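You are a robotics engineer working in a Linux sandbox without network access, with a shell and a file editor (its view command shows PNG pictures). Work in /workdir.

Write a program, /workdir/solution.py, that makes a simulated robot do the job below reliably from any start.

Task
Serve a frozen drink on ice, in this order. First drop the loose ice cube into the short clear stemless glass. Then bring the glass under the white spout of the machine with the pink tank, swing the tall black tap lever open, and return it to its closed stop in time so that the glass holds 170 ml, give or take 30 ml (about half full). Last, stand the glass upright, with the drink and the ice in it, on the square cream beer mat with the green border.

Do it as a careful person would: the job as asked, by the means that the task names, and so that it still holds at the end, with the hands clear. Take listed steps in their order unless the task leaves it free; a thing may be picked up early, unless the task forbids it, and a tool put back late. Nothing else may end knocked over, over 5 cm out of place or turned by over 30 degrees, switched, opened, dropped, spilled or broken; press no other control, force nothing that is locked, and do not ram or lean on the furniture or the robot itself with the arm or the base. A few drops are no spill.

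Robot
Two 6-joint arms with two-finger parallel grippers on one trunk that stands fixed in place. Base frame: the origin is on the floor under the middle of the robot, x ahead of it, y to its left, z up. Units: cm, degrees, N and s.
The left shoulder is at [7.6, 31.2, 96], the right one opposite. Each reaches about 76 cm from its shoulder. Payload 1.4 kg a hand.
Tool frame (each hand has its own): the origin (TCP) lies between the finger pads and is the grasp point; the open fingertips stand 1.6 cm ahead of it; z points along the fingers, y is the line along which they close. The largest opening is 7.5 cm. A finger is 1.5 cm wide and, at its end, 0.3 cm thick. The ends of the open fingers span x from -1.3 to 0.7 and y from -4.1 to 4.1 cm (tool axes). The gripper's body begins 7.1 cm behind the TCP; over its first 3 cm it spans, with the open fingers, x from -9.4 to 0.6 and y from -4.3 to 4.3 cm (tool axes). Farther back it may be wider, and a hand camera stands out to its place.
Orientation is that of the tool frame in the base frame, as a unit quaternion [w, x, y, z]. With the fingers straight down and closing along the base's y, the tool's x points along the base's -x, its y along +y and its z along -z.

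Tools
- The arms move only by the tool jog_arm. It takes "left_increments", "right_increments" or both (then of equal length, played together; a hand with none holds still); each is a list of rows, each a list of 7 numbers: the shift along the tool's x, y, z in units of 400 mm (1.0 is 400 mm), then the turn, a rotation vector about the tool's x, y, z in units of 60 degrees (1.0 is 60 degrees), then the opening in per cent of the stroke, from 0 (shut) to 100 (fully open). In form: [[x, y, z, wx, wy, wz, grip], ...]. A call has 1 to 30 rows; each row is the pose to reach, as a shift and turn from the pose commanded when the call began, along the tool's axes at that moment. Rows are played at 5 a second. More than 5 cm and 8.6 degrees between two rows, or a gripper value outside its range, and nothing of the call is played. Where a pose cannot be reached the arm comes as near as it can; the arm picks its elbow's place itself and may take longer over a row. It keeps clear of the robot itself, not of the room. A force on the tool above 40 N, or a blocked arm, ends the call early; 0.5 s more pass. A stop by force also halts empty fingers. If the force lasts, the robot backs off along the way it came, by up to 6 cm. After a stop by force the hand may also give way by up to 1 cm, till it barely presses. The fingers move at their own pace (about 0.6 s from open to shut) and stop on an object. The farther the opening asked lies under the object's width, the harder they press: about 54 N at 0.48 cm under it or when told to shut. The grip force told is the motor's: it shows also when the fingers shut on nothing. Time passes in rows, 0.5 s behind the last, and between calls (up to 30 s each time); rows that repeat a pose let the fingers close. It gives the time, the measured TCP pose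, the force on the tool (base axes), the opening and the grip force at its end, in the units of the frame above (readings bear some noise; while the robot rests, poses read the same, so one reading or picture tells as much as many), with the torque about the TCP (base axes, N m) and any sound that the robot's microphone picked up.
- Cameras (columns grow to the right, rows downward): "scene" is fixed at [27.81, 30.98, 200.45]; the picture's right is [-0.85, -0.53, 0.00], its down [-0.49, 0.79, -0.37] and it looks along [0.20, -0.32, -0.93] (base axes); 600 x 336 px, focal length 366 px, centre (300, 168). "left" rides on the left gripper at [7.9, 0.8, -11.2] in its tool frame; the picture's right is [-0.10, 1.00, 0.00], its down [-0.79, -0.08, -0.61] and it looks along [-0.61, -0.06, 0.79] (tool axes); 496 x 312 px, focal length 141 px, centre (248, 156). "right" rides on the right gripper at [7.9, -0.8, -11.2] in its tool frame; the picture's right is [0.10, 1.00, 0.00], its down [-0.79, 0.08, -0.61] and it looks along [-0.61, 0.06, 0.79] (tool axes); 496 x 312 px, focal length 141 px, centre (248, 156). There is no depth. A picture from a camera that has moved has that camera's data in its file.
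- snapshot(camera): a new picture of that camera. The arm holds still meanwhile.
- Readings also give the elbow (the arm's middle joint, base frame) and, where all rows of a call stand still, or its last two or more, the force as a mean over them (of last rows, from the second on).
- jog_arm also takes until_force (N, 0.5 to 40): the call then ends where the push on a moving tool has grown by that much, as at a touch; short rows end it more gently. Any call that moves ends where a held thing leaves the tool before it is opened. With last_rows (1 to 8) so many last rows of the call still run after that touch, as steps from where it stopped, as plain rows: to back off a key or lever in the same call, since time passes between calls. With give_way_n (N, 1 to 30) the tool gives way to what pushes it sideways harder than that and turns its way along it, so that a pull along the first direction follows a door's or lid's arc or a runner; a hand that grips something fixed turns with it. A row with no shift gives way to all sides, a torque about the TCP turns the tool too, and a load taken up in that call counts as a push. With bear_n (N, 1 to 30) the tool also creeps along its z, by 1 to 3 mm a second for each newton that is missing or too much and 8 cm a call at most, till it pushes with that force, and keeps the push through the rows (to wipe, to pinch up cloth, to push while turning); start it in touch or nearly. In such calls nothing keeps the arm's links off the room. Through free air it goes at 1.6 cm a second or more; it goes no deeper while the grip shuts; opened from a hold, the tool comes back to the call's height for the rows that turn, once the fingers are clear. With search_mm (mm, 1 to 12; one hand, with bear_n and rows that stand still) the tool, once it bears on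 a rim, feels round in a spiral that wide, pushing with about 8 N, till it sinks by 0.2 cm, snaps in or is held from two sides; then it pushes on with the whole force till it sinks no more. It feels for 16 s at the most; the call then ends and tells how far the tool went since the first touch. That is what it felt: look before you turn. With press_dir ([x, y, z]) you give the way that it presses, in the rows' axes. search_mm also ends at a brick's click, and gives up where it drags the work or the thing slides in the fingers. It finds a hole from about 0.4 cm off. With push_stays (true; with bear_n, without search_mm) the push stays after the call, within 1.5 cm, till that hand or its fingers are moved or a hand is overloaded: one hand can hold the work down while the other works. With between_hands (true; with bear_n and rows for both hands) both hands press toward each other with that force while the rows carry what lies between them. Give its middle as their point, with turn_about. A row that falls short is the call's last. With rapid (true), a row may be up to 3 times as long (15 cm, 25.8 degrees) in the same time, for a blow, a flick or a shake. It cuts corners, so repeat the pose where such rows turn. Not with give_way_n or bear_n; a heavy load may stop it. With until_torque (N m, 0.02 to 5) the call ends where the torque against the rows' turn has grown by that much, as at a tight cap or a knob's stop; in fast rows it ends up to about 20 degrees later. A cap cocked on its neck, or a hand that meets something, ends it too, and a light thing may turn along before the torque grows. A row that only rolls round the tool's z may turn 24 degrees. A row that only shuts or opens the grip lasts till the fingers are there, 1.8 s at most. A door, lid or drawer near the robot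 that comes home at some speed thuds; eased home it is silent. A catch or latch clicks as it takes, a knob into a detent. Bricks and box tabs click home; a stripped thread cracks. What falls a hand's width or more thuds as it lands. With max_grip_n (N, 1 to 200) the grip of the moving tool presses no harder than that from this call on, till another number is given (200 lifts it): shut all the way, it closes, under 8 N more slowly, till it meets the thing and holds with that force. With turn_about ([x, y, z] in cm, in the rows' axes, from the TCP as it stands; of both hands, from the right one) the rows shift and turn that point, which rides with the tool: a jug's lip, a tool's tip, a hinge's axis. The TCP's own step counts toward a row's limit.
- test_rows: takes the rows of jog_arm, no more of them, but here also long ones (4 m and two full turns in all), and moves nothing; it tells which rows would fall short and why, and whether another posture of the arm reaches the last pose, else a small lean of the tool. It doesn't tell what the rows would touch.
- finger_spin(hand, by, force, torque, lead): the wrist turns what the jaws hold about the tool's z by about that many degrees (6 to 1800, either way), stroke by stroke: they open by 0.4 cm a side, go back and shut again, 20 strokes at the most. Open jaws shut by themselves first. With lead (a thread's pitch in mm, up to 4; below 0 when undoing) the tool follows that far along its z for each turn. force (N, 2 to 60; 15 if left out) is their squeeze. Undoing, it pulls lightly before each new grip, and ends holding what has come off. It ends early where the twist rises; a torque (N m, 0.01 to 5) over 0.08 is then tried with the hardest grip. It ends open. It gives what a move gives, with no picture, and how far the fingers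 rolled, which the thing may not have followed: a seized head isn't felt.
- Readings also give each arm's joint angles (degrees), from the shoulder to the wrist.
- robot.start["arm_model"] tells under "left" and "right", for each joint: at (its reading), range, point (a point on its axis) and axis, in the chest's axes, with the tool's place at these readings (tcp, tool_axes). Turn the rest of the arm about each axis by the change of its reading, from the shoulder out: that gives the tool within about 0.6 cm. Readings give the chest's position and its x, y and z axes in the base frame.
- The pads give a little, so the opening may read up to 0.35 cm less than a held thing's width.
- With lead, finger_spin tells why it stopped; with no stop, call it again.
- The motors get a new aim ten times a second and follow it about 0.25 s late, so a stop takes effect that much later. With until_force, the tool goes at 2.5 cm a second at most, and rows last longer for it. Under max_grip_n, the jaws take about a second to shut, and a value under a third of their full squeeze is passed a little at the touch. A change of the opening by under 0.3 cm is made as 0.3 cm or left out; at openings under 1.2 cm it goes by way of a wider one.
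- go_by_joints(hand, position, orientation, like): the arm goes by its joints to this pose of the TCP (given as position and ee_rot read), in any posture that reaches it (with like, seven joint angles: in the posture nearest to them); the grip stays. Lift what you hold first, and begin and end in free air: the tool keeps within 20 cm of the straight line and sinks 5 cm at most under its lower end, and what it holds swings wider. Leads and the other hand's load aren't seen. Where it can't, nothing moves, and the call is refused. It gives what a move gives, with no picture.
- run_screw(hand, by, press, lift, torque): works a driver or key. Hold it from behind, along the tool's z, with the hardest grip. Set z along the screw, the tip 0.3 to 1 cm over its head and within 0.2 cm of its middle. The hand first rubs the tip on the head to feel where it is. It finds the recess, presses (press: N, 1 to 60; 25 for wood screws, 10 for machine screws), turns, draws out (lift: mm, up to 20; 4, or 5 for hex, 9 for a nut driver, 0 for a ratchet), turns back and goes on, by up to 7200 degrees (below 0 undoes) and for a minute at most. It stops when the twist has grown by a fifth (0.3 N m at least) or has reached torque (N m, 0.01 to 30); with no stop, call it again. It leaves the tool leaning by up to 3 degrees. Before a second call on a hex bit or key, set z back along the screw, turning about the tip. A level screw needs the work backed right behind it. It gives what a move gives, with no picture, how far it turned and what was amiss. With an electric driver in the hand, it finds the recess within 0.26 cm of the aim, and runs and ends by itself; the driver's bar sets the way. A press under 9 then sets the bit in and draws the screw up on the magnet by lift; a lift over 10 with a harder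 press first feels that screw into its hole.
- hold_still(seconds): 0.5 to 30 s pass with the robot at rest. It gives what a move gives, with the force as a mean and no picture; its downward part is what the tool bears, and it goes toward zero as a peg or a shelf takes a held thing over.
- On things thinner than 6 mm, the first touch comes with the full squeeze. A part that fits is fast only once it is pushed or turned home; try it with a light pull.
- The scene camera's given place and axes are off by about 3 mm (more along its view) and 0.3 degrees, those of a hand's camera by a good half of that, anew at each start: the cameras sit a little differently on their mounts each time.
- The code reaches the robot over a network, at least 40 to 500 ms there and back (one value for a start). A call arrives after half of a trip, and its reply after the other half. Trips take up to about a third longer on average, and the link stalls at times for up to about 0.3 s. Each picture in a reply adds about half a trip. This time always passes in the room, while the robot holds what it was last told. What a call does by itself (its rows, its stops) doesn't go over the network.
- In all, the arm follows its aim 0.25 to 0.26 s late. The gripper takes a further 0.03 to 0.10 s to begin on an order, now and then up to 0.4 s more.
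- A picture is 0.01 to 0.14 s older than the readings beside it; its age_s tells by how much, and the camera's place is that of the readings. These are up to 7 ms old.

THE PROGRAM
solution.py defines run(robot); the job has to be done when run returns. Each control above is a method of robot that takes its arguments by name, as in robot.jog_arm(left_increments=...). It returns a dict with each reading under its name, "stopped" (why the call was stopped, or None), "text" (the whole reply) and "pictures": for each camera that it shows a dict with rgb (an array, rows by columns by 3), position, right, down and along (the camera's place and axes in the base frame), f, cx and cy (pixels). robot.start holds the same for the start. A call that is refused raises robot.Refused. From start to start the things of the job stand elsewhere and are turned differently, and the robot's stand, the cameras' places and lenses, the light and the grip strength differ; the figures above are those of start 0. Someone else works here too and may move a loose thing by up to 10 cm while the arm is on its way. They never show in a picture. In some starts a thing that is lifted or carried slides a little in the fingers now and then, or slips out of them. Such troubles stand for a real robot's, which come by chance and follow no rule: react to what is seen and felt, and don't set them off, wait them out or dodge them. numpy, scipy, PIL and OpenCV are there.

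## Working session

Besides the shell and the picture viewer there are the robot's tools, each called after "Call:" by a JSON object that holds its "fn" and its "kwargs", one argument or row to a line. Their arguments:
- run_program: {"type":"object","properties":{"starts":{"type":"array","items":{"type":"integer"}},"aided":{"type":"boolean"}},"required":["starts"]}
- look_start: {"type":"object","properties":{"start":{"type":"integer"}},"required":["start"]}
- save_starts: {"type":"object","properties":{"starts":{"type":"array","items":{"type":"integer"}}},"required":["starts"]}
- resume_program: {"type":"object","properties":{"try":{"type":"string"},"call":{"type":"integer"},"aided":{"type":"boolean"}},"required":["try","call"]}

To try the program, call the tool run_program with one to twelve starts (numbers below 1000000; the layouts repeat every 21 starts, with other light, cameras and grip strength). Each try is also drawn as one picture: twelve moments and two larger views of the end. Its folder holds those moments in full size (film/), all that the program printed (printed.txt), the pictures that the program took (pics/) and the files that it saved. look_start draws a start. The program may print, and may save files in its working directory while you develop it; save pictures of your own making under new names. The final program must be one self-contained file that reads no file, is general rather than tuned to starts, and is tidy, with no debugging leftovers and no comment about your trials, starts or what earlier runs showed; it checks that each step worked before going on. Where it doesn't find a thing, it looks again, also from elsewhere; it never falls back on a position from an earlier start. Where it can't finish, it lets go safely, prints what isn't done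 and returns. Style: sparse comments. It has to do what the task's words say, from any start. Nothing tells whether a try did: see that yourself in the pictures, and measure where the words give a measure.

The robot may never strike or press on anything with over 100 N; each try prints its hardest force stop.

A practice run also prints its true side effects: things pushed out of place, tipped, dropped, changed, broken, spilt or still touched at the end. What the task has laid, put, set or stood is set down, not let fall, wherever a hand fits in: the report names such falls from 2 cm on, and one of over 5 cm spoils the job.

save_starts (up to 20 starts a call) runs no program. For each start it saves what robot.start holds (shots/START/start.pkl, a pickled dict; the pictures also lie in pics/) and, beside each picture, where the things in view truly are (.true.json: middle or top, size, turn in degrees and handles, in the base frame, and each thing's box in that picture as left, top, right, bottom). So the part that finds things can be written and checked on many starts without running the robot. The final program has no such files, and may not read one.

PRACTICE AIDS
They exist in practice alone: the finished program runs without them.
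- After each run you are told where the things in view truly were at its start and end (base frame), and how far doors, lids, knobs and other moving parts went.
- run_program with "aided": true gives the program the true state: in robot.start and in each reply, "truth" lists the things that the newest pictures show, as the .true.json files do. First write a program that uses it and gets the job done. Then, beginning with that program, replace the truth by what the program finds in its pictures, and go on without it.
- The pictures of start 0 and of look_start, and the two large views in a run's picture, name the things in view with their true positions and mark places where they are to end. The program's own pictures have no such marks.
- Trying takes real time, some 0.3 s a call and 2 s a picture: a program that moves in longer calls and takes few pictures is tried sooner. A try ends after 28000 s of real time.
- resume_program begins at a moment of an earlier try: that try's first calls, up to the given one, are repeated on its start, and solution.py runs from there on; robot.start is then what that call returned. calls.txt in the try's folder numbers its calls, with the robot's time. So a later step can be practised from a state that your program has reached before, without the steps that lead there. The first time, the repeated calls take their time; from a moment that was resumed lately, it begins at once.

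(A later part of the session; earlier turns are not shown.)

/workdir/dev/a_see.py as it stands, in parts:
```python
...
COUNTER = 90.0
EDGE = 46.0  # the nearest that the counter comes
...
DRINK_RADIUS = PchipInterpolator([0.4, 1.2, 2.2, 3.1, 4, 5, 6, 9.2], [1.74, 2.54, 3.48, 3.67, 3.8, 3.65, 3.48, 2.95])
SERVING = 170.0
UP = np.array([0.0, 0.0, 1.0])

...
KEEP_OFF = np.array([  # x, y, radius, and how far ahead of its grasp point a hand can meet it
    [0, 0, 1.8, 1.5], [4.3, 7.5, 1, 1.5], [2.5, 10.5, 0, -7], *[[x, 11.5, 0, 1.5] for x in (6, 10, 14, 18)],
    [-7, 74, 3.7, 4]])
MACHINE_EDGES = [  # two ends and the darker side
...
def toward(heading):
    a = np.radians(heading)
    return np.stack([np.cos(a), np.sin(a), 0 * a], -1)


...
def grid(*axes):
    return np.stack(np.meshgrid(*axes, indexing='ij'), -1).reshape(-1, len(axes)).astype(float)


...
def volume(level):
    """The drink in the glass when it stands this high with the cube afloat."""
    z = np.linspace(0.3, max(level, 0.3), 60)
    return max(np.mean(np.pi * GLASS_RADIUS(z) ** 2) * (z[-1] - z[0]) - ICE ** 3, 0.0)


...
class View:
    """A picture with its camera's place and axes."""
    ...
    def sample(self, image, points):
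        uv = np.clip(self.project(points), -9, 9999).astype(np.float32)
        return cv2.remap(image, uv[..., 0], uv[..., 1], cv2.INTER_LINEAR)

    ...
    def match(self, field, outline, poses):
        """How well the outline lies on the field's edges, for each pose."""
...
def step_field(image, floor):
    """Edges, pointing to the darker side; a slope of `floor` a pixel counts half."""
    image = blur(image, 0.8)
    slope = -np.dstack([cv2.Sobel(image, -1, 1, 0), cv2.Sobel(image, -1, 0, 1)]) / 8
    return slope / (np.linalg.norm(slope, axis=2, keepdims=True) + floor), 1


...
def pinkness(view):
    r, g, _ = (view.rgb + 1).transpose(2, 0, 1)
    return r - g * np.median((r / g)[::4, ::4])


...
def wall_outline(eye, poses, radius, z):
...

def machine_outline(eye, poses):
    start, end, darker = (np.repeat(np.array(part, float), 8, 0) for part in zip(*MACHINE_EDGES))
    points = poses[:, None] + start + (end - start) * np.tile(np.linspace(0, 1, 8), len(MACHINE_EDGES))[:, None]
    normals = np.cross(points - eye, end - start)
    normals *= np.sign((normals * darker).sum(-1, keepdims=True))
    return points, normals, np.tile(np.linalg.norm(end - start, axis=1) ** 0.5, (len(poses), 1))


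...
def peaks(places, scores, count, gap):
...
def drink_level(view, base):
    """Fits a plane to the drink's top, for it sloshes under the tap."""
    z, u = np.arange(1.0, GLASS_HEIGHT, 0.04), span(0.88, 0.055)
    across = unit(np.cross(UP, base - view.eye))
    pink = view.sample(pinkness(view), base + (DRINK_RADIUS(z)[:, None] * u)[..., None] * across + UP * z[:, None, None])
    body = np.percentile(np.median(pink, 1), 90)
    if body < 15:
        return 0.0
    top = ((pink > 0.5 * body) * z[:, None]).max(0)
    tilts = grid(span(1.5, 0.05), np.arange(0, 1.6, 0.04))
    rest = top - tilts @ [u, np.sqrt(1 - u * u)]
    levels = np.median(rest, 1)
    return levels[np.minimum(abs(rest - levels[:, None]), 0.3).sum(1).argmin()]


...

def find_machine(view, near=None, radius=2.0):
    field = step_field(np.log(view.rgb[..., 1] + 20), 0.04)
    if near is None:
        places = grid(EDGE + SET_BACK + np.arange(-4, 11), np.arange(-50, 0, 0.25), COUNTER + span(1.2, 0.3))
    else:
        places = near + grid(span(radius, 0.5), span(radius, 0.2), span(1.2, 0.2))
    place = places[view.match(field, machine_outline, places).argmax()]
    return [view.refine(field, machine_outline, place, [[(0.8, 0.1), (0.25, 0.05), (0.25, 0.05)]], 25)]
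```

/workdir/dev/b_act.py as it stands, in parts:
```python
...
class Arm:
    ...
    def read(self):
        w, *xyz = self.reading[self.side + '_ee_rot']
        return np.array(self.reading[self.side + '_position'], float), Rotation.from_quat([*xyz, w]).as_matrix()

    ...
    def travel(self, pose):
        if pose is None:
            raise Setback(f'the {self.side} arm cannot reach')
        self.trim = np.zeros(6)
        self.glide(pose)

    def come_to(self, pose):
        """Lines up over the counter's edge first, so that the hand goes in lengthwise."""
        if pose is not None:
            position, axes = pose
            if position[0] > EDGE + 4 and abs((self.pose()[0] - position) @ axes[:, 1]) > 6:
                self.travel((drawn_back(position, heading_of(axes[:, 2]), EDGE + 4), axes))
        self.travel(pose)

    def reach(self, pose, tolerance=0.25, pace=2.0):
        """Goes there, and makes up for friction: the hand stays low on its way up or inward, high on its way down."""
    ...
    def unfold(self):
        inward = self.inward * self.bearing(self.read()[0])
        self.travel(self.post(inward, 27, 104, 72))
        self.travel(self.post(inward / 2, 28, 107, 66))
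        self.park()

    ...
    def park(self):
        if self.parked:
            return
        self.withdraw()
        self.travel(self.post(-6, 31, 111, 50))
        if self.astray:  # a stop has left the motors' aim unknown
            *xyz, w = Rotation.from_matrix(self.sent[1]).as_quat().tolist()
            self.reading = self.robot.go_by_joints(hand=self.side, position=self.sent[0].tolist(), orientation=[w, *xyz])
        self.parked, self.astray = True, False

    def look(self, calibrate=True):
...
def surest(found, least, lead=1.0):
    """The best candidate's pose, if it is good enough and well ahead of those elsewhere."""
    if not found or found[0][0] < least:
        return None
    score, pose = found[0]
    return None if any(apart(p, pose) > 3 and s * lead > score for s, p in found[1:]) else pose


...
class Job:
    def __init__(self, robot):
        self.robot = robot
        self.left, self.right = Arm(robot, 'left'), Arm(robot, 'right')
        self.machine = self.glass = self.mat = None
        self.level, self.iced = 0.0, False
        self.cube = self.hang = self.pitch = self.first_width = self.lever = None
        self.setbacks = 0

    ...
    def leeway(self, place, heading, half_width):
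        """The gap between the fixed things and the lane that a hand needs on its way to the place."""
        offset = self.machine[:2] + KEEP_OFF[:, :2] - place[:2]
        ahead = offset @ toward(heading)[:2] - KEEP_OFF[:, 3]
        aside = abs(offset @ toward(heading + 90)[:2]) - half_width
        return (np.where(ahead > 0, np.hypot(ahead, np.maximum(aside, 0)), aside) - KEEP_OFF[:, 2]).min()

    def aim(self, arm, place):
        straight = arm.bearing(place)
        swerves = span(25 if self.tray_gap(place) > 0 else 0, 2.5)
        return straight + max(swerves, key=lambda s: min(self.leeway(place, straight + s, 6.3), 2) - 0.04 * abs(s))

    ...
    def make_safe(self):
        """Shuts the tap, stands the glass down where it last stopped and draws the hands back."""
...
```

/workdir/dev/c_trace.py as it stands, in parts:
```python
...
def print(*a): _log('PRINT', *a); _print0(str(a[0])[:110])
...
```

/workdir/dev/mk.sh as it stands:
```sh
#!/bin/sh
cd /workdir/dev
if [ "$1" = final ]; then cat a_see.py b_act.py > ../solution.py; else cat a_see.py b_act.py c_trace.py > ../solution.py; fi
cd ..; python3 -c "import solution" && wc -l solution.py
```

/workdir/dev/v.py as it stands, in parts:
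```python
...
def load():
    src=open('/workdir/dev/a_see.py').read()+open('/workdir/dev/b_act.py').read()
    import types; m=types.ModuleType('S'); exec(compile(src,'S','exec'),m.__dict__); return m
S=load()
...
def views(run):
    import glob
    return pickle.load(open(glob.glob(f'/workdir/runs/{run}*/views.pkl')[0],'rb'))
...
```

```bash
cd /workdir && sed -n 330,770p dev/b_act.py
```

```text
    def face_machine(self):
        self.use(self.right).travel((self.machine + [-17, 0, 30], facing(0, 20)))
        if not self.sight_machine(self.machine):
            raise Setback('the lever is not to be seen')

    def survey(self):
        for arm in (self.left, self.right):
            if not arm.votes.any():
                arm.unfold()
                arm.look()
        for post in ((5, 34, 118, 20), (15, 30, 118, 24), (-8, 32, 118, 24)):
            self.use(self.right).travel(self.right.post(*post))
            if self.sight_machine(None):
                break
        else:
            raise Setback('the machine is not to be seen')
        self.face_machine()
        arm = self.use(self.left)
        arm.travel(arm.post(*POSTS[0]))
        view = arm.look()
        mat = surest(find_mat(view), 0.68)
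        if mat is not None:
            arm.level_by(view, mat, COUNTER + 0.15, 1.0)

    # The glass

    def sight_glass(self, arm):
        """Looks at the glass from a little way off."""
        if self.glass is None:
            self.locate_glass()
        self.use(arm)
        for _ in range(3):
            expected = self.standing(self.glass)
            stance = (12, 16, 28, 24) if self.tray_gap(expected) < 3 else (10, 18, 40, 20)
            arm.come_to(self.pointing_at(arm, expected, *stance))
            view = arm.look()
            self.glass = self.see_glass(view, expected)
            if self.glass is None:
                raise Setback('the glass is not where it was')
            if apart(self.glass, expected) < 3:
                self.glass = arm.level_by(view, self.glass, self.floor(self.glass), 1.0)
                return view
        raise Setback('the glass keeps moving')

    def hover_pose(self, arm, glass):
        if arm.holding == 'ice':
            return self.pointing_at(arm, glass, 1.5, 13.4, 38, 24)
        steep = self.pointing_at(arm, glass, 1.5, 12.3, 37, 26) if self.tray_gap(glass) >= 3 else None
        return steep or self.pointing_at(arm, glass, 4, 10.8, 22, 18)

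    def hover(self, arm):
        """Comes over the glass, and makes sure that it is still there."""
        for _ in range(4):
            pose = self.hover_pose(arm, self.glass)
            arm.come_to(pose)
            view = arm.look()
            if self.level > 2.5:
                score, seen = fit_drink(view, self.glass, self.level, 0.45)
                there = score > 0.55
            else:
                score, seen = view.refine(line_field(view), glass_outline, self.glass,
                                          [[(0.8, 0.1), (0.5, 0.05), (0.5, 0.05)]], 4)
                there = score > 0.1
            if there and apart(seen, self.glass) < 0.9:
                self.glass = 0.3 * self.glass + 0.7 * seen
                return
            arm.travel((pose[0] + 3 * UP - 5 * toward(heading_of(pose[1][:, 2])), pose[1]))
            self.sight_glass(arm)
        raise Setback('the glass keeps moving')

    def can_carry(self, arm, place, stretch=49.5):
        pitch = CARRY_PITCH[arm.side]
        return bool(self.pointing_at(arm, self.standing(place), 0, GRIP_HEIGHT + CARRY_GAP, pitch, pitch, stretch))

    def take_glass(self, arm):
        """Takes the glass that the hand has just sighted."""
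        self.hover(arm)
        pose = self.pointing_at(arm, self.glass, 0, GRIP_HEIGHT + 2.2, CARRY_PITCH[arm.side], 17)
        if pose is None:
            raise Setback('the glass is out of reach')
        arm.reach(pose, 0.4, 1.5)
        arm.reach((self.glass + UP * GRIP_HEIGHT, pose[1]), 0.22, 1.5)
        self.first_width = arm.grip(0, 38)
        if not 6.5 < self.first_width < 7.4:
            raise Setback('the fingers missed the glass')
        self.glass = self.standing(self.glass)
        self.hang, self.pitch = arm.pose()[0][2] - self.glass[2], -np.degrees(np.arcsin(pose[1][2, 2]))
        arm.holding, arm.sag = 'glass', 1.35 + volume(self.level) / 100

    def hold_pose(self, arm, place, height):
        """The pose that has the glass's foot at this height. The glass tapers, so a slide shows in the opening."""
        slide = max(self.first_width - arm.width() - 0.04, 0) / 0.38
        position = np.r_[place[:2], height + self.hang + slide]
        return position, facing(self.aim(arm, position), self.pitch)

    def carry(self, arm, place):
        """Keeps the glass low all the way, and the tall fingers in front of the spout and the machine."""
        lane = self.machine[0] - 4
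        stops = [drawn_back(end, self.aim(arm, end), lane if end[1] < self.machine[1] + 25 else np.inf)
                 for end in (self.glass, place)]
        if (self.tray_gap(self.glass) == 0) != (self.tray_gap(place) == 0):
            stops.insert(1, np.array([lane, self.machine[1] + TRAY_HALF[1] + 6.5, 0]))
        held = None
        for end in [*stops, place]:
            if apart(end, self.glass) < 1 and end is not place:
                continue
            over_tray = self.tray_gap(np.linspace(self.glass, end, 20)).min() < 5
            height = COUNTER + CARRY_GAP + TRAY * over_tray
            if height != held:
                arm.reach(self.hold_pose(arm, self.glass, height), 0.5, 1.4)
            arm.trim, held = np.zeros(6), height
            arm.reach(self.hold_pose(arm, end, height), 0.4 if end is place else 0.9, 1.4)
            self.glass = self.standing(end)
            if arm.width() < 6.3:
                raise Setback('the glass slips')

    def set_down(self, arm):
        pose = self.hold_pose(arm, self.glass, self.glass[2] - 0.6)
        arm.trim[2] = 0
        arm.glide(pose, 0.6)
        arm.trim, arm.sag = np.zeros(6), 0.0
        arm.glide(pose, 0.6)
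        position, axes = arm.pose()
        arm.holding = None
        arm.grip(OPEN)
        arm.glide((position + 3.2 * UP - 0.5 * axes[:, 2], axes), 1.5)
        arm.glide((position + 4.5 * UP - 6 * toward(heading_of(axes[:, 2])), axes))

    def free_spot(self, avoid):
        """A bare place that both arms reach."""
        arm = self.use(self.left)
        arm.withdraw()
        arm.travel(arm.post(*POSTS[0]))
        view = arm.look()
        edges = np.linalg.norm(step_field(np.log(view.rgb[..., 1] + 20), 0.1)[0], axis=2)
        places = grid(self.machine[0] - SET_BACK + np.arange(6.5, 16), np.arange(-12, 14), [COUNTER])
        clutter = view.sample(edges, places[:, None] + grid(span(4, 0.5), span(4, 0.5), [0])).max(1)
        cost = np.maximum(apart(places, self.left.foot), apart(places, self.right.foot)) + 15 * clutter
        cost += 5 * np.maximum(7 - self.tray_gap(places), 0) + 3 * np.maximum(13 - apart(places, avoid), 0)
        return places[cost.argmin()]

    def move_aside(self, arm, avoid):
        spot = self.free_spot(avoid)
        self.sight_glass(arm)
        self.take_glass(arm)
        self.carry(arm, spot)
        self.set_down(arm)

    # The ice

    def ice_poses(self, ice):
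        """The poses to look, to aim and to grip: square to the cube and clear of the glass. None if there are none."""
        arm, best = self.left, (-np.inf, None)
        for swerve, pitch in grid(span(50, 5), np.arange(34, 61, 2)):
            heading = arm.bearing(ice) + swerve
            axes = facing(heading, pitch)
            grip = ice[:3] + 0.9 * UP - toward(heading) * (0.55 if pitch > 38 else 1.1)
            places = grip + 11 * UP - 9 * toward(heading), grip - 4 * axes[:, 2] + UP, grip
            if not all(arm.reaches(place, axes, 50.7) for place in places):
                continue
            balls = np.array([*places, (places[0] + places[1]) / 2])[:, None] + HAND[:, :3] @ axes.T
            gaps = np.hypot(np.maximum(apart(balls, self.glass) - 3.8, 0),
                            np.maximum(balls[..., 2] - COUNTER - GLASS_HEIGHT, 0)) - HAND[:, 3]
            gap = min(gaps.min(), self.leeway(ice, heading, 5.1), 2)
            askew = abs((heading - ice[3] + 45) % 90 - 45)
            merit = 25 * gap - max(askew - 8, 0) - 0.4 * abs(swerve) - 0.7 * abs(pitch - 54)
            if gap > 0.3 and merit > best[0]:
                best = merit, [(place, axes) for place in places]
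        return best[1]

    def sight_ice(self, near, weight):
        view = self.left.look()
        ice = surest(find_ice(view, near), 0.76 if self.setbacks > 1 else 0.82)
        if ice is None:
            raise Setback('the ice cube is not where it was')
        if apart(ice, near) < 3:
            ice = self.left.level_by(view, ice, COUNTER + ICE / 2, weight)
        return view.at_height(ice, COUNTER + ICE / 2)

    def take_ice(self, ice):
        arm = self.use(self.left)
        arm.opening = 5.0
        for _ in range(5):
            planned, poses = ice, self.ice_poses(ice)
            if poses is None:
                raise Setback('there is no way to the ice cube')
            far, near, grip = poses
            arm.come_to(far)
            ice = self.sight_ice(ice, 0.7)
            if apart(ice, planned) > 2:
                continue
            before = ice
            arm.reach((near[0] + ice[:3] - planned[:3], near[1]), 0.4)
            ice = self.sight_ice(ice, 1.5)
            if apart(ice, before) < 1:
                break
            arm.travel(far)
        else:
            raise Setback('the ice cube keeps moving')
        arm.reach((grip[0] + ice[:3] - planned[:3], grip[1]), 0.3, 1.2)
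        position, axes = arm.pose()
        if not 1.9 < arm.grip(0, 20) < 3.6:
            raise Setback('the fingers missed the ice cube')
        arm.holding = 'ice'
        self.cube = (ice[:3] - position) @ axes * [1, 0, 1]
        arm.glide((position - 2 * axes[:, 2] + 2 * UP, axes), 1.5)
        lifted = drawn_back(ice, heading_of(axes[:, 2]), max(ice[0] - 4, EDGE + 4))
        arm.travel(self.pointing_at(arm, lifted, 0, 12.5, 45, 15) or far)
        if arm.width() < 1.9:
            raise Setback('the ice cube slipped out')

    def check_ice(self):
        view = self.sight_glass(self.left)
        self.iced = shows_ice(view, self.glass, 0.68)
        return self.iced

    def drop_pose(self, glass):
        return self.pointing_at(self.left, glass, 0.5, GLASS_HEIGHT + 3, 45, 24)

    def add_ice(self):
        arm, ice = self.left, None
        if self.glass is None:
            self.locate_glass()
        if not arm.holding:
            if self.cube is not None and self.drop_pose(self.glass) and self.check_ice():
                return
            ice = self.locate_ice()
        if not self.drop_pose(self.glass + toward(arm.bearing(self.glass))) or not (arm.holding or self.ice_poses(ice)):
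            self.move_aside(self.right, self.machine if arm.holding else ice)
        self.sight_glass(arm)
        if not arm.holding:
            self.take_ice(ice)
        self.hover(arm)
        pose = self.drop_pose(self.glass)
        if pose is None:
            raise Setback('the glass is out of reach')
        axes = pose[1]
        arm.reach((self.glass + UP * (GLASS_HEIGHT + 1.5) - axes @ self.cube, axes), 0.3, 1.2)
        arm.holding = None
        arm.grip(4.2)
        arm.glide((arm.pose()[0] + 2 * UP - 2 * axes[:, 2], axes))
        arm.opening = OPEN
        if not self.check_ice():
            raise Setback('the ice cube is not in the glass')

    # The tap

    def bring_to_spout(self):
        arm = self.right
        for _ in range(3):
            self.sight_glass(arm)
            if apart(self.glass, self.machine) < 1.5:
                return
            self.take_glass(arm)
            self.carry(arm, self.machine - [0.4, 0, 0])
            self.set_down(arm)
        raise Setback('the glass is not under the spout')

    def lever_grip(self):
        """The grip with the fingers as level as the arm's reach over the whole swing allows."""
        for tilt in range(0, 26, 2):
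            pose = self.machine + HANDLE, facing(0, -tilt)
            if all(self.right.reaches(*swung(pose, angle), 49.3) for angle in (SHUT, WIDE)):
                return pose
        raise Setback('the lever is out of reach')

    def take_lever(self):
        arm = self.use(self.right)
        arm.travel((self.machine + [-18, 0, 24], facing(0, 24)))
        self.face_machine()
        position, axes = self.lever_grip()
        arm.travel((position - 6 * axes[:, 2], axes))
        arm.reach((position, axes), 0.3, 1.5)
        if not 2.5 < arm.grip(0, 20) < 3.5:
            raise Setback('the fingers missed the lever')
        arm.holding, self.lever = 'lever', arm.sent

    def swing(self, angle, wait=0, stay=0):
        """Turns the held lever to this angle, with so many rows of rest before and after."""
        now = -degrees_of(self.right.sent[1] @ self.lever[1].T)[1]
        angles = [now] * wait + [*np.linspace(now, angle, int(abs(angle - now) / 7.5) + 2)[1:]] + [angle] * stay
        self.right.play([swung(self.lever, a) for a in angles])

    def leave_lever(self):
        arm = self.right
        arm.holding = None
        arm.grip(OPEN)
        arm.glide((self.machine + HANDLE - [11, 0, 2], self.lever[1]))

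    def gauge(self):
        """The amount in the glass, as the left hand sees it."""
        view, level = self.left.look(calibrate=False), max(self.level, 3)
        glass = self.glass
        for reach in (1.2, 0.3):
            score, glass = fit_drink(view, glass, level, reach)
            level = drink_level(view, glass)
        if score < 0.5:
            return 0.0
        self.glass, self.level = glass, level
        return volume(level)

    def pour(self, amount):
        """Opens wide, throttles, watches the level, and shuts when its rise says that it is time."""
        angle, wait = 9, 0
        times, amounts = [], []
        try:
            if amount < 40:
                self.swing(WIDE, stay=2)
            self.swing(angle)
            begun = self.right.reading['clock']
            while True:
                times.append(self.robot.hold_still(seconds=0.5)['clock'])
                amounts.append(self.gauge())
                if amounts[-1] < 15 or times[-1] > begun + 60:
                    raise Setback('no drink runs into the glass')
                if len(times) < 2:
                    if amounts[0] > SERVING - 15:
                        break
                    continue
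                rate, period = theilslopes(amounts, times)[0], times[-1] - times[-2]
                if rate < 2 and times[-1] - times[0] > 5 and angle < 20:
                    angle, times, amounts = angle + 2, [], []
                    self.swing(angle)
                    continue
                rate = np.average([rate, 6], weights=[len(times) * np.var(times), 3])
                amount = np.median((amounts + rate * (times[-1] - np.array(times)))[-5:])
                remains = (SERVING - amount) / max(rate, 1) - 0.6 * period - 0.25
                if remains < period:
                    wait = int(np.clip(remains * 5, 0, 20))
                    break
        finally:
            self.swing(SHUT, wait, 3)

    def fill(self):
        if self.setbacks:
            self.bring_to_spout()
        self.take_lever()
        watcher, place = self.left, self.standing(self.glass)
        back = max(17, apart(place, watcher.foot) - 65)
        watcher.travel(self.pointing_at(watcher, place, back + 14, 14, 35, 20))
        watcher.come_to(self.pointing_at(watcher, place, back, 10, 28, 20))
        view = watcher.look()
        amount = self.gauge()
        if not (amount or self.setbacks or shows_ice(view, place, 0.6, 2.5)):
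            raise Setback('the glass is no longer under the spout')
        for _ in range(3):
            if amount > SERVING - 15:
                break
            self.pour(amount)
            self.robot.hold_still(seconds=3)
            amount = self.gauge()
        self.leave_lever()
        self.robot.hold_still(seconds=3)
        later = self.gauge()
        if later > amount + 10:
            raise Setback('the tap still runs')
        if later < SERVING - 25:
            raise Setback('the glass is not full enough')

    # The mat

    def sight_mat(self, arm):
        """The hand that is to carry the glass looks for itself, so that its own errors cancel."""
        self.use(arm).come_to(self.pointing_at(arm, self.mat, 13, 20, 45, 20))
        self.mat = self.see_mat(arm.look())
        if self.mat is None:
            raise Setback('the mat is not where it was')
        arm.withdraw()

    def serve(self):
        if self.glass is None:
            self.locate_glass()
        self.mat = self.locate('mat', self.see_mat, self.left)
        able = [arm for arm in (self.right, self.left) if self.can_carry(arm, self.glass)] or [self.right]
        arm = min(able, key=lambda arm: apart(self.mat, arm.foot))
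        if not self.can_carry(arm, self.mat, 49):
            self.move_aside(arm, self.mat)
            arm = min((self.right, self.left), key=lambda arm: apart(self.mat, arm.foot))
        self.sight_mat(arm)
        if not self.can_carry(arm, self.mat, 50.6):
            raise Setback('the mat is out of reach')
        self.sight_glass(arm)
        if apart(self.glass, self.mat) > 1.5:
            self.take_glass(arm)
            self.carry(arm, self.mat - 0.4 * toward(arm.bearing(self.mat)))
            self.set_down(arm)
        view = self.sight_glass(arm)
        score, mat = fit_mat(view, self.glass)
        if score < 0.4 or apart(view.at_height(mat, COUNTER + 0.15), self.glass) > 2.0:
            raise Setback('the glass is not on the mat')

    def make_safe(self):
        """Shuts the tap, stands the glass down where it last stopped and draws the hands back."""
        for arm in (self.right, self.left):
            if arm.holding == 'lever':
                with suppress(Setback):
                    arm.reach(swung(self.lever_grip(), SHUT), 0.8)
                self.leave_lever()
            elif arm.holding == 'glass' and arm.width() > 5.5:
                height = max(arm.pose()[0][2] - self.hang, self.glass[2] + 1)
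                arm.glide(self.hold_pose(arm, self.glass, height), 1.4)
                self.set_down(arm)
            elif not (arm.holding == 'ice' and arm.width() > 1.9) and arm.opening < OPEN:
                if arm.holding == 'glass':
                    self.glass = self.standing(arm.pose()[0])
                arm.holding, arm.sag = None, 0.0
                arm.grip(OPEN)
        for arm in sorted((self.left, self.right), key=lambda arm: arm.pose()[0][2]):
            arm.park()

    def attempt(self, step):
        self.setbacks = 0
        while self.setbacks < 6:
            try:
                if self.setbacks:
                    self.make_safe()
                step()
                return True
            except (Setback, self.robot.Refused) as trouble:
                print(f'Setback: {trouble}')
                self.setbacks += 1
        return False


def run(robot):
    job = Job(robot)
    steps = [('find the machine', job.survey), ('drop the ice cube into the glass', job.add_ice),
             ('bring the glass under the spout', job.bring_to_spout), ('fill the glass', job.fill),
             ('stand the glass on the mat', job.serve)]
    while steps and job.attempt(steps[0][1]):
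        steps.pop(0)
    job.attempt(job.make_safe)
    if steps:
        print('Not done: ' + ', '.join(name for name, _ in steps))
    else:
        print(f'Served about {volume(job.level):.0f} ml on ice.')
```

```bash
cd /workdir && cat dev/c_trace.py; cat dev/v.py; cat dev/sum.py; ls; ls tries 2>/dev/null | tail -5
```

```text
# ---- development trace ----
import pickle as _pk, inspect as _in, time as _tm, traceback as _tb
np.set_printoptions(precision=2, suppress=True, linewidth=200)
_T = {}; _V = []; _out = []
def _log(*a): _out.append(' '.join(str(x) for x in a))
def _who():
    return '<'.join(f.function for f in _in.stack(0)[2:] if f.function not in ('w', 'run', 'attempt', '_run0', '_run_code', '_run_module_as_main', '<lambda>', 'glide', '<module>', '<genexpr>'))[:60]
def _hpr(R):
    z = R[:, 2]; y = R[:, 1]; h = np.degrees(np.arctan2(-y[0], y[1]))
    return np.array([h, np.degrees(np.arctan2(-z[2], z @ toward(h))), np.degrees(np.arcsin(y[2]))]).round(1)
class _Robot:
    def __init__(s, r): s.r = r; s.start = r.start; s.Refused = r.Refused; s.n = 0; s.note(r.start)
    def note(s, rep):
        t = rep.get('truth')
        if t:
            for x in (t['things'] if isinstance(t, dict) else t):
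                if x['name'] in ('ice cube', 'juice glass', 'beer mat', 'frozen drink tap'):
                    k = x['name'].split()[-1]; v = (x['centre'], x.get('tilt'), x.get('now'))
                    if _T.get(k) != v: _T[k] = v; _log('      TRUE', k, *v)
    def __getattr__(s, name):
        def w(**kw):
            s.n += 1; rep = getattr(s.r, name)(**kw); s.note(rep)
            if rep.get('stopped'): _log('      STOPPED', rep['stopped'][:100])
            if name == 'snapshot': _log('   #%d snap' % s.n, kw['camera'])
            snd = [l for l in rep.get('text', '').split('\n') if 'sound' in l.lower() or 'heard' in l.lower()]
            if snd: _log('      SOUND', snd)
            return rep
        return w
def _wrap_arm():
    play, look, reach = Arm.play, Arm.look, Arm.reach
    def w(s, poses, **k):
        try: return play(s, poses, **k)
        finally:
            p, R = s.pose(); r = s.reading
            _log('#%d t%.0f' % (s.robot.n, r['clock']), s.side[0], p.round(1), _hpr(R), 'trim', s.trim.round(1), 'w', s.width(), 'F', r[s.side + '_contact_force'], _who())
    Arm.play = w
    def w(s, *a, **k):
        v = look(s, *a, **k); _log('      look', s.side[0], 'twist', degrees_of(s.twist).round(1), 'rise %.2f' % s.rise, _who())
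        _V.append(dict(n=s.robot.n, side=s.side, who=_who(), T=dict(_T), pose=s.pose(), width=s.width(), pic=dict(rgb=v.rgb.astype(np.uint8), position=v.eye.copy(), right=v.axes[0], down=v.axes[1], along=v.axes[2], f=v.f, cx=v.centre[0] + .5, cy=v.centre[1] + .5)))
        return v
    Arm.look = w
_wrap_arm()
def _wrap(name):
    f = globals()[name]
    def w(*a, **k):
        t = _tm.process_time(); r = f(*a, **k)
        _log('     ', name, ' | '.join('%.2f %s' % (s, p) for s, p in r[:2]), '(%.1fs)' % (_tm.process_time() - t)); return r
    globals()[name] = w
for _n in ('find_ice', 'find_mat', 'find_glass', 'find_drink', 'find_machine'): _wrap(_n)
def _wrap2():
    g, rf = Job.gauge, View.refine
    def w(s):
        r = g(s); _log('      gauge', s.glass, '%.0f ml' % r, 'level %.2f' % s.level, 'true %.0f' % (187 + (_T['cube'][0][2] - 97.6) * 41.5) if 'cube' in _T else ''); return r
    Job.gauge = w
    def w(s, *a, **k):
        r = rf(s, *a, **k); c = [f.function for f in _in.stack(0)[1:3]]
        if c[0] == 'hover' or c[1] in ('hover', 'serve'): _log('      refine %.2f' % r[0], r[1])
        return r
    View.refine = w
_wrap2()
_run0 = run
_print0 = print
def print(*a): _log('PRINT', *a); _print0(str(a[0])[:110])
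def run(robot):
    try: _run0(_Robot(robot))
    finally:
        open('trace.txt', 'w').write('\n'.join(_out) + '\n'); _pk.dump(_V, open('views.pkl', 'wb'))
import pickle,sys,cv2,numpy as np
sys.path.insert(0,'/workdir')
import importlib.util
def load():
    src=open('/workdir/dev/a_see.py').read()+open('/workdir/dev/b_act.py').read()
    import types; m=types.ModuleType('S'); exec(compile(src,'S','exec'),m.__dict__); return m
S=load()
np.set_printoptions(precision=2,suppress=True,linewidth=200)
def views(run):
    import glob
    return pickle.load(open(glob.glob(f'/workdir/runs/{run}*/views.pkl')[0],'rb'))
def crop(v,x0,x1,y0,y1,k=4,gamma=1.0,grid=10,marks=()):
    im=v['pic']['rgb'][...,::-1]
    im=(255*(im/255.)**gamma).astype(np.uint8)
    im=cv2.resize(im[y0:y1,x0:x1],None,fx=k,fy=k,interpolation=cv2.INTER_CUBIC)
    if grid:
        for x in range((x0//grid+1)*grid,x1,grid):
            cv2.line(im,(int((x-x0+.5)*k),0),(int((x-x0+.5)*k),6),(0,255,255),1)
            if x%(2*grid)==0: cv2.putText(im,str(x),(int((x-x0+.5)*k)-12,18),0,0.4,(0,255,255),1)
        for y in range((y0//grid+1)*grid,y1,grid):
            cv2.line(im,(0,int((y-y0+.5)*k)),(6,int((y-y0+.5)*k)),(0,255,255),1)
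            if y%(2*grid)==0: cv2.putText(im,str(y),(8,int((y-y0+.5)*k)+4),0,0.4,(0,255,255),1)
    for u,w in marks: cv2.circle(im,(int((u-x0+.5)*k),int((w-y0+.5)*k)),2,(0,255,0),-1)
    return im
import sys,re,glob
for r in sorted(sum([glob.glob(f'/workdir/runs/{a}*') for a in sys.argv[1:]],[])):
    try: L=open(r+'/trace.txt').read().split('\n')
    except: continue
    n=0; out=[]; g=[]; tilt=0; last={}
    for l in L:
        m=re.match(r' *#(\d+)',l)
        if m: n=int(m.group(1))
        if 'PRINT' in l or 'STOPPED' in l or 'SOUND' in l: out.append(f'  #{n} '+l.strip()[:110])
        m=re.search(r'gauge .*\] (\d+) ml .*true (-?\d+)',l)
        if m: g.append(f'{m.group(1)}/{m.group(2)}')
        m=re.search(r'TRUE (\w+) \[(.*?)\] (\S+)',l)
        if m:
            k=m.group(1); p=[float(x) for x in m.group(2).split(',')]
            if k=='glass' and m.group(3)!='None': tilt=max(tilt,float(m.group(3)))
            last[k]=p
        if 'take_lever' in l and 'glass' in last and 'tap' in last and 'grip' in l: out.append('  under spout off %.1f %.1f'%(last['glass'][0]-62,last['glass'][1]-last['tap'][1]))
    print(r.split('/')[-1],'tilt max',tilt,'gauge',' '.join(g[1:2]+['..']+g[-4:]), 'mat off %.1f %.1f'%(last['glass'][0]-last['mat'][0],last['glass'][1]-last['mat'][1]) if 'mat' in last else '')
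    print('\n'.join(out))
dev
out
pics
runs
shots
solution.py
start0
```

```bash
cd /workdir && ls runs | wc -l && ls runs | tail -12 && cat > dev/bot.py <<'E'
import glob,pickle,sys,json
from v import *
R=lambda z,nu=0: np.full_like(z,3.7*(nu==0))
def bottle_outline(eye,poses): return S.wall_outline(eye,poses,R,np.linspace(3.5,13.5,16))
for r in sorted(glob.glob('/workdir/runs/0[12]*/views.pkl')):
    if int(r.split('/')[-2][:3])<16: continue
    V=pickle.load(open(r,'rb'))
    v=[x for x in V if x['side']=='left'][0]
    view=S.View(v['pic'])
    field=S.step_field(np.log(view.rgb[...,2]+20),0.05)
    places=S.grid(np.arange(48,72,0.5),np.arange(20,70,0.25),[90.])
    sc=view.match(field,bottle_outline,places)
    out=[]
    for p in S.peaks(places,sc,2,4):
        out.append('%.2f %s'%(view.match(field,bottle_outline,p[None])[0],p[:2]))
    tap=[x for x in V if 'tap' in x['T']]
    print(r.split('/')[-2],out,tap[0]['T']['tap'][0] if tap else None)
E
cd dev && python3 bot.py
```

```text
57
020_start18
021_start0
021_start13
021_start15
021_start18
021_start19
021_start20
022_start0
022_start12
022_start22
022_start26
022_start36
016_start1 ['0.72 [54.5 40. ]', '0.53 [60.5 40.5]'] [59.2, -34.0, 126.5]
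016_start2 ['0.74 [55.   44.75]', '0.48 [67.5  68.75]'] [59.2, -29.0, 126.5]
018_start3 ['0.82 [56.5  56.25]', '0.58 [59.5 59. ]'] [59.2, -19.0, 126.5]
018_start4 ['0.74 [56.5  56.25]', '0.43 [71.5 54. ]'] [59.2, -19.0, 126.5]
018_start5 ['0.69 [54.5  49.75]', '0.43 [51.   47.25]'] [59.2, -24.0, 126.5]
018_start6 ['0.70 [55.   45.25]', '0.49 [51.5  43.25]'] [59.2, -29.0, 126.5]
019_start10 ['0.84 [56.5 56.5]', '0.55 [59.5  59.25]'] [59.2, -19.0, 126.5]
019_start11 ['0.79 [56. 51.]', '0.46 [59.5 53.5]'] [59.2, -24.0, 126.5]
019_start12 ['0.75 [56.5  51.25]', '0.55 [60.   53.75]'] [59.2, -24.0, 126.5]
019_start7 ['0.57 [55. 50.]', '0.45 [51.5 47.5]'] [59.2, -24.0, 126.5]
019_start8 ['0.78 [55.5 50.5]', '0.50 [59. 53.]'] [59.2, -24.0, 126.5]
019_start9 ['0.77 [55.5 55.5]', '0.51 [59.  58.5]'] [59.2, -19.0, 126.5]
020_start13 ['0.68 [61.   50.75]', '0.58 [64.5  52.75]'] [64.2, -24.0, 126.5]
020_start14 ['0.72 [54.5  44.75]', '0.46 [71.5  45.25]'] [59.2, -29.0, 126.5]
020_start15 ['0.77 [60.  45.5]', '0.52 [56. 44.]'] [64.2, -29.0, 126.5]
020_start16 ['0.74 [55. 45.]', '0.39 [63.5  49.75]'] [59.2, -29.0, 126.5]
020_start17 ['0.74 [55. 45.]', '0.48 [59.  46.5]'] [59.2, -29.0, 126.5]
020_start18 ['0.85 [60.5 45. ]', '0.45 [64.5  46.25]'] [64.2, -29.0, 126.5]
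021_start0 ['0.64 [55.   49.75]', '0.49 [51.5 47.5]'] [59.2, -24.0, 126.5]
021_start13 ['0.69 [60.5 50.5]', '0.61 [64.  52.5]'] [64.2, -24.0, 126.5]
021_start15 ['0.77 [60.  45.5]', '0.52 [56. 44.]'] [64.2, -29.0, 126.5]
021_start18 ['0.84 [60.5 45. ]', '0.48 [64.5  46.25]'] [64.2, -29.0, 126.5]
021_start19 ['0.81 [55.5 55. ]', '0.52 [59.  57.5]'] [59.2, -19.0, 126.5]
021_start20 ['0.82 [55.5 55.5]', '0.52 [59. 58.]'] [59.2, -19.0, 126.5]
022_start0 ['0.63 [54.5 49.5]', '0.46 [50.5  46.75]'] [59.2, -24.0, 126.5]
022_start12 ['0.74 [56.5  51.25]', '0.53 [60.   53.75]'] [59.2, -24.0, 126.5]
022_start22 ['0.75 [55.   40.25]', '0.54 [59.5 40.5]'] [59.2, -34.0, 126.5]
022_start26 ['0.63 [55. 50.]', '0.46 [58.5  52.25]'] [59.2, -24.0, 126.5]
022_start36 ['0.81 [60.   45.25]', '0.55 [64.  46.5]'] [64.2, -29.0, 126.5]
```

```bash
cd /workdir && cp dev/a_see.py dev/a_see.bak && cp dev/b_act.py dev/b_act.bak && python3 - <<'E'
import re
a=open('dev/a_see.py').read(); b=open('dev/b_act.py').read()
def rep(s,o,n):
    assert s.count(o)==1,(o,s.count(o)); return s.replace(o,n)
a=rep(a,"""*[[x, 11.5, 0, 1.5] for x in (6, 10, 14, 18)],
    [-7, 74, 3.7, 4]])""","""*[[x, 11.5, 0, 1.5] for x in (6, 10, 14, 18)]])""")
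a=rep(a,"SERVING = 170.0\n","BOTTLE_RADIUS = PchipInterpolator([0, 14], [3.7, 3.7])\nSERVING = 170.0\n")
a=rep(a,"""def machine_outline(eye, poses):""","""def label_outline(eye, poses):
    return wall_outline(eye, poses, BOTTLE_RADIUS, np.linspace(3.5, 13.5, 16))


def machine_outline(eye, poses):""")
a=rep(a,"""def find_machine(view, near=None, radius=2.0):""","""def find_bottle(view):
    places = grid(EDGE + np.arange(2, 26, 0.5), np.arange(20, 70, 0.25), [COUNTER])
    scores = view.match(step_field(np.log(view.rgb[..., 2] + 20), 0.05), label_outline, places)
    return [(scores.max(), places[scores.argmax()])]


def find_machine(view, near=None, radius=2.0):""")
a=rep(a,"""    pink = view.sample(pinkness(view), base + (DRINK_RADIUS(z)[:, None] * u)[..., None] * across + UP * z[:, None, None])
""","""    section = base + (DRINK_RADIUS(z)[:, None] * u)[..., None] * across + UP * z[:, None, None]
    pink = view.sample(pinkness(view), section)
""")
b=rep(b,"""            *xyz, w = Rotation.from_matrix(self.sent[1]).as_quat().tolist()
            self.reading = self.robot.go_by_joints(hand=self.side, position=self.sent[0].tolist(), orientation=[w, *xyz])
""","""            position, (*xyz, w) = self.sent[0].tolist(), Rotation.from_matrix(self.sent[1]).as_quat().tolist()
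            self.reading = self.robot.go_by_joints(hand=self.side, position=position, orientation=[w, *xyz])
""")
b=rep(b,"""        self.machine = self.glass = self.mat = None
""","""        self.machine = self.glass = self.mat = self.bottle = None
""")
b=rep(b,"""        self.cube = self.hang = self.pitch = self.first_width = self.lever = None
""","""        self.cube = self.ice_way = self.hang = self.pitch = self.first_width = self.lever = None
""")
b=rep(b,'''        """The gap between the fixed things and the lane that a hand needs on its way to the place."""
        offset = self.machine[:2] + KEEP_OFF[:, :2] - place[:2]
        ahead = offset @ toward(heading)[:2] - KEEP_OFF[:, 3]
        aside = abs(offset @ toward(heading + 90)[:2]) - half_width
        return (np.where(ahead > 0, np.hypot(ahead, np.maximum(aside, 0)), aside) - KEEP_OFF[:, 2]).min()
''','''        """The gap between the tall things and the lane that a hand needs on its way to the place."""
        things = KEEP_OFF + [*self.machine[:2], 0, 0]
        if self.bottle is not None:
            things = np.vstack([things, [*self.bottle[:2], BOTTLE_RADIUS(0), 4]])
        offset = things[:, :2] - place[:2]
        ahead = offset @ toward(heading)[:2] - things[:, 3]
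        aside = abs(offset @ toward(heading + 90)[:2]) - half_width
        return (np.where(ahead > 0, np.hypot(ahead, np.maximum(aside, 0)), aside) - things[:, 2]).min()
''')
b=rep(b,"""                arm.unfold()
                arm.look()
""","""                arm.unfold()
                view = arm.look()
                if arm is self.left:
                    self.bottle = surest(find_bottle(view), 0.55)
""")
b=rep(b,"""        arm.holding = 'ice'
        self.cube =""","""        arm.holding, self.ice_way = 'ice', (far, (position, axes))
        self.cube =""")
b=rep(b,"""    def attempt(self, step):""","""    def let_go(self):
        self.make_safe()
        arm = self.left
        if arm.holding == 'ice':
            far, grip = self.ice_way
            arm.come_to(far)
            arm.reach(grip, 0.5, 1.2)
            arm.holding = None
            arm.grip(5.0)
            arm.travel(far)
            arm.park()

    def attempt(self, step):""")
b=rep(b,"""    job.attempt(job.make_safe)
    if steps:
        print('Not done: ' + ', '.join(name for name, _ in steps))
    else:
        print(f'Served about {volume(job.level):.0f} ml on ice.')
""","""    job.attempt(job.let_go)
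    amount = volume(job.level)
    if steps:
        print('Not done: ' + ', '.join(name for name, _ in steps))
    elif abs(amount - SERVING) > 30:
        print(f'Not done as asked: the glass holds about {amount:.0f} ml.')
    else:
        print(f'Served about {amount:.0f} ml on ice.')
""")
open('dev/a_see.py','w').write(a); open('dev/b_act.py','w').write(b)
E
sh dev/mk.sh final && awk 'length>120{print FILENAME": "FNR}' solution.py; cd dev; python3 - <<'E'
from v import *
V=views('022_start22')
v=[x for x in V if x['side']=='left'][0]
import time;t=time.time()
b=S.surest(S.find_bottle(S.View(v['pic'])),0.55); print(b,time.time()-t)
class R: 
    start={'left_ee_rot':[0,0,1,0],'right_ee_rot':[0,0,1,0],'left_position':[30,30,90],'right_position':[30,-30,90]}
j=S.Job(R); j.machine=np.array([62,-34,90.]); print(j.leeway(np.array([55,30,90.]),0,6.3)); j.bottle=b; print(j.leeway(np.array([55,30,90.]),0,6.3), j.aim(j.left,np.array([58,30,90.])))
E
```

```text
1165 solution.py
[55.   40.25 90.  ] 0.12241888046264648
47.609767905336405
0.25 5.0
```

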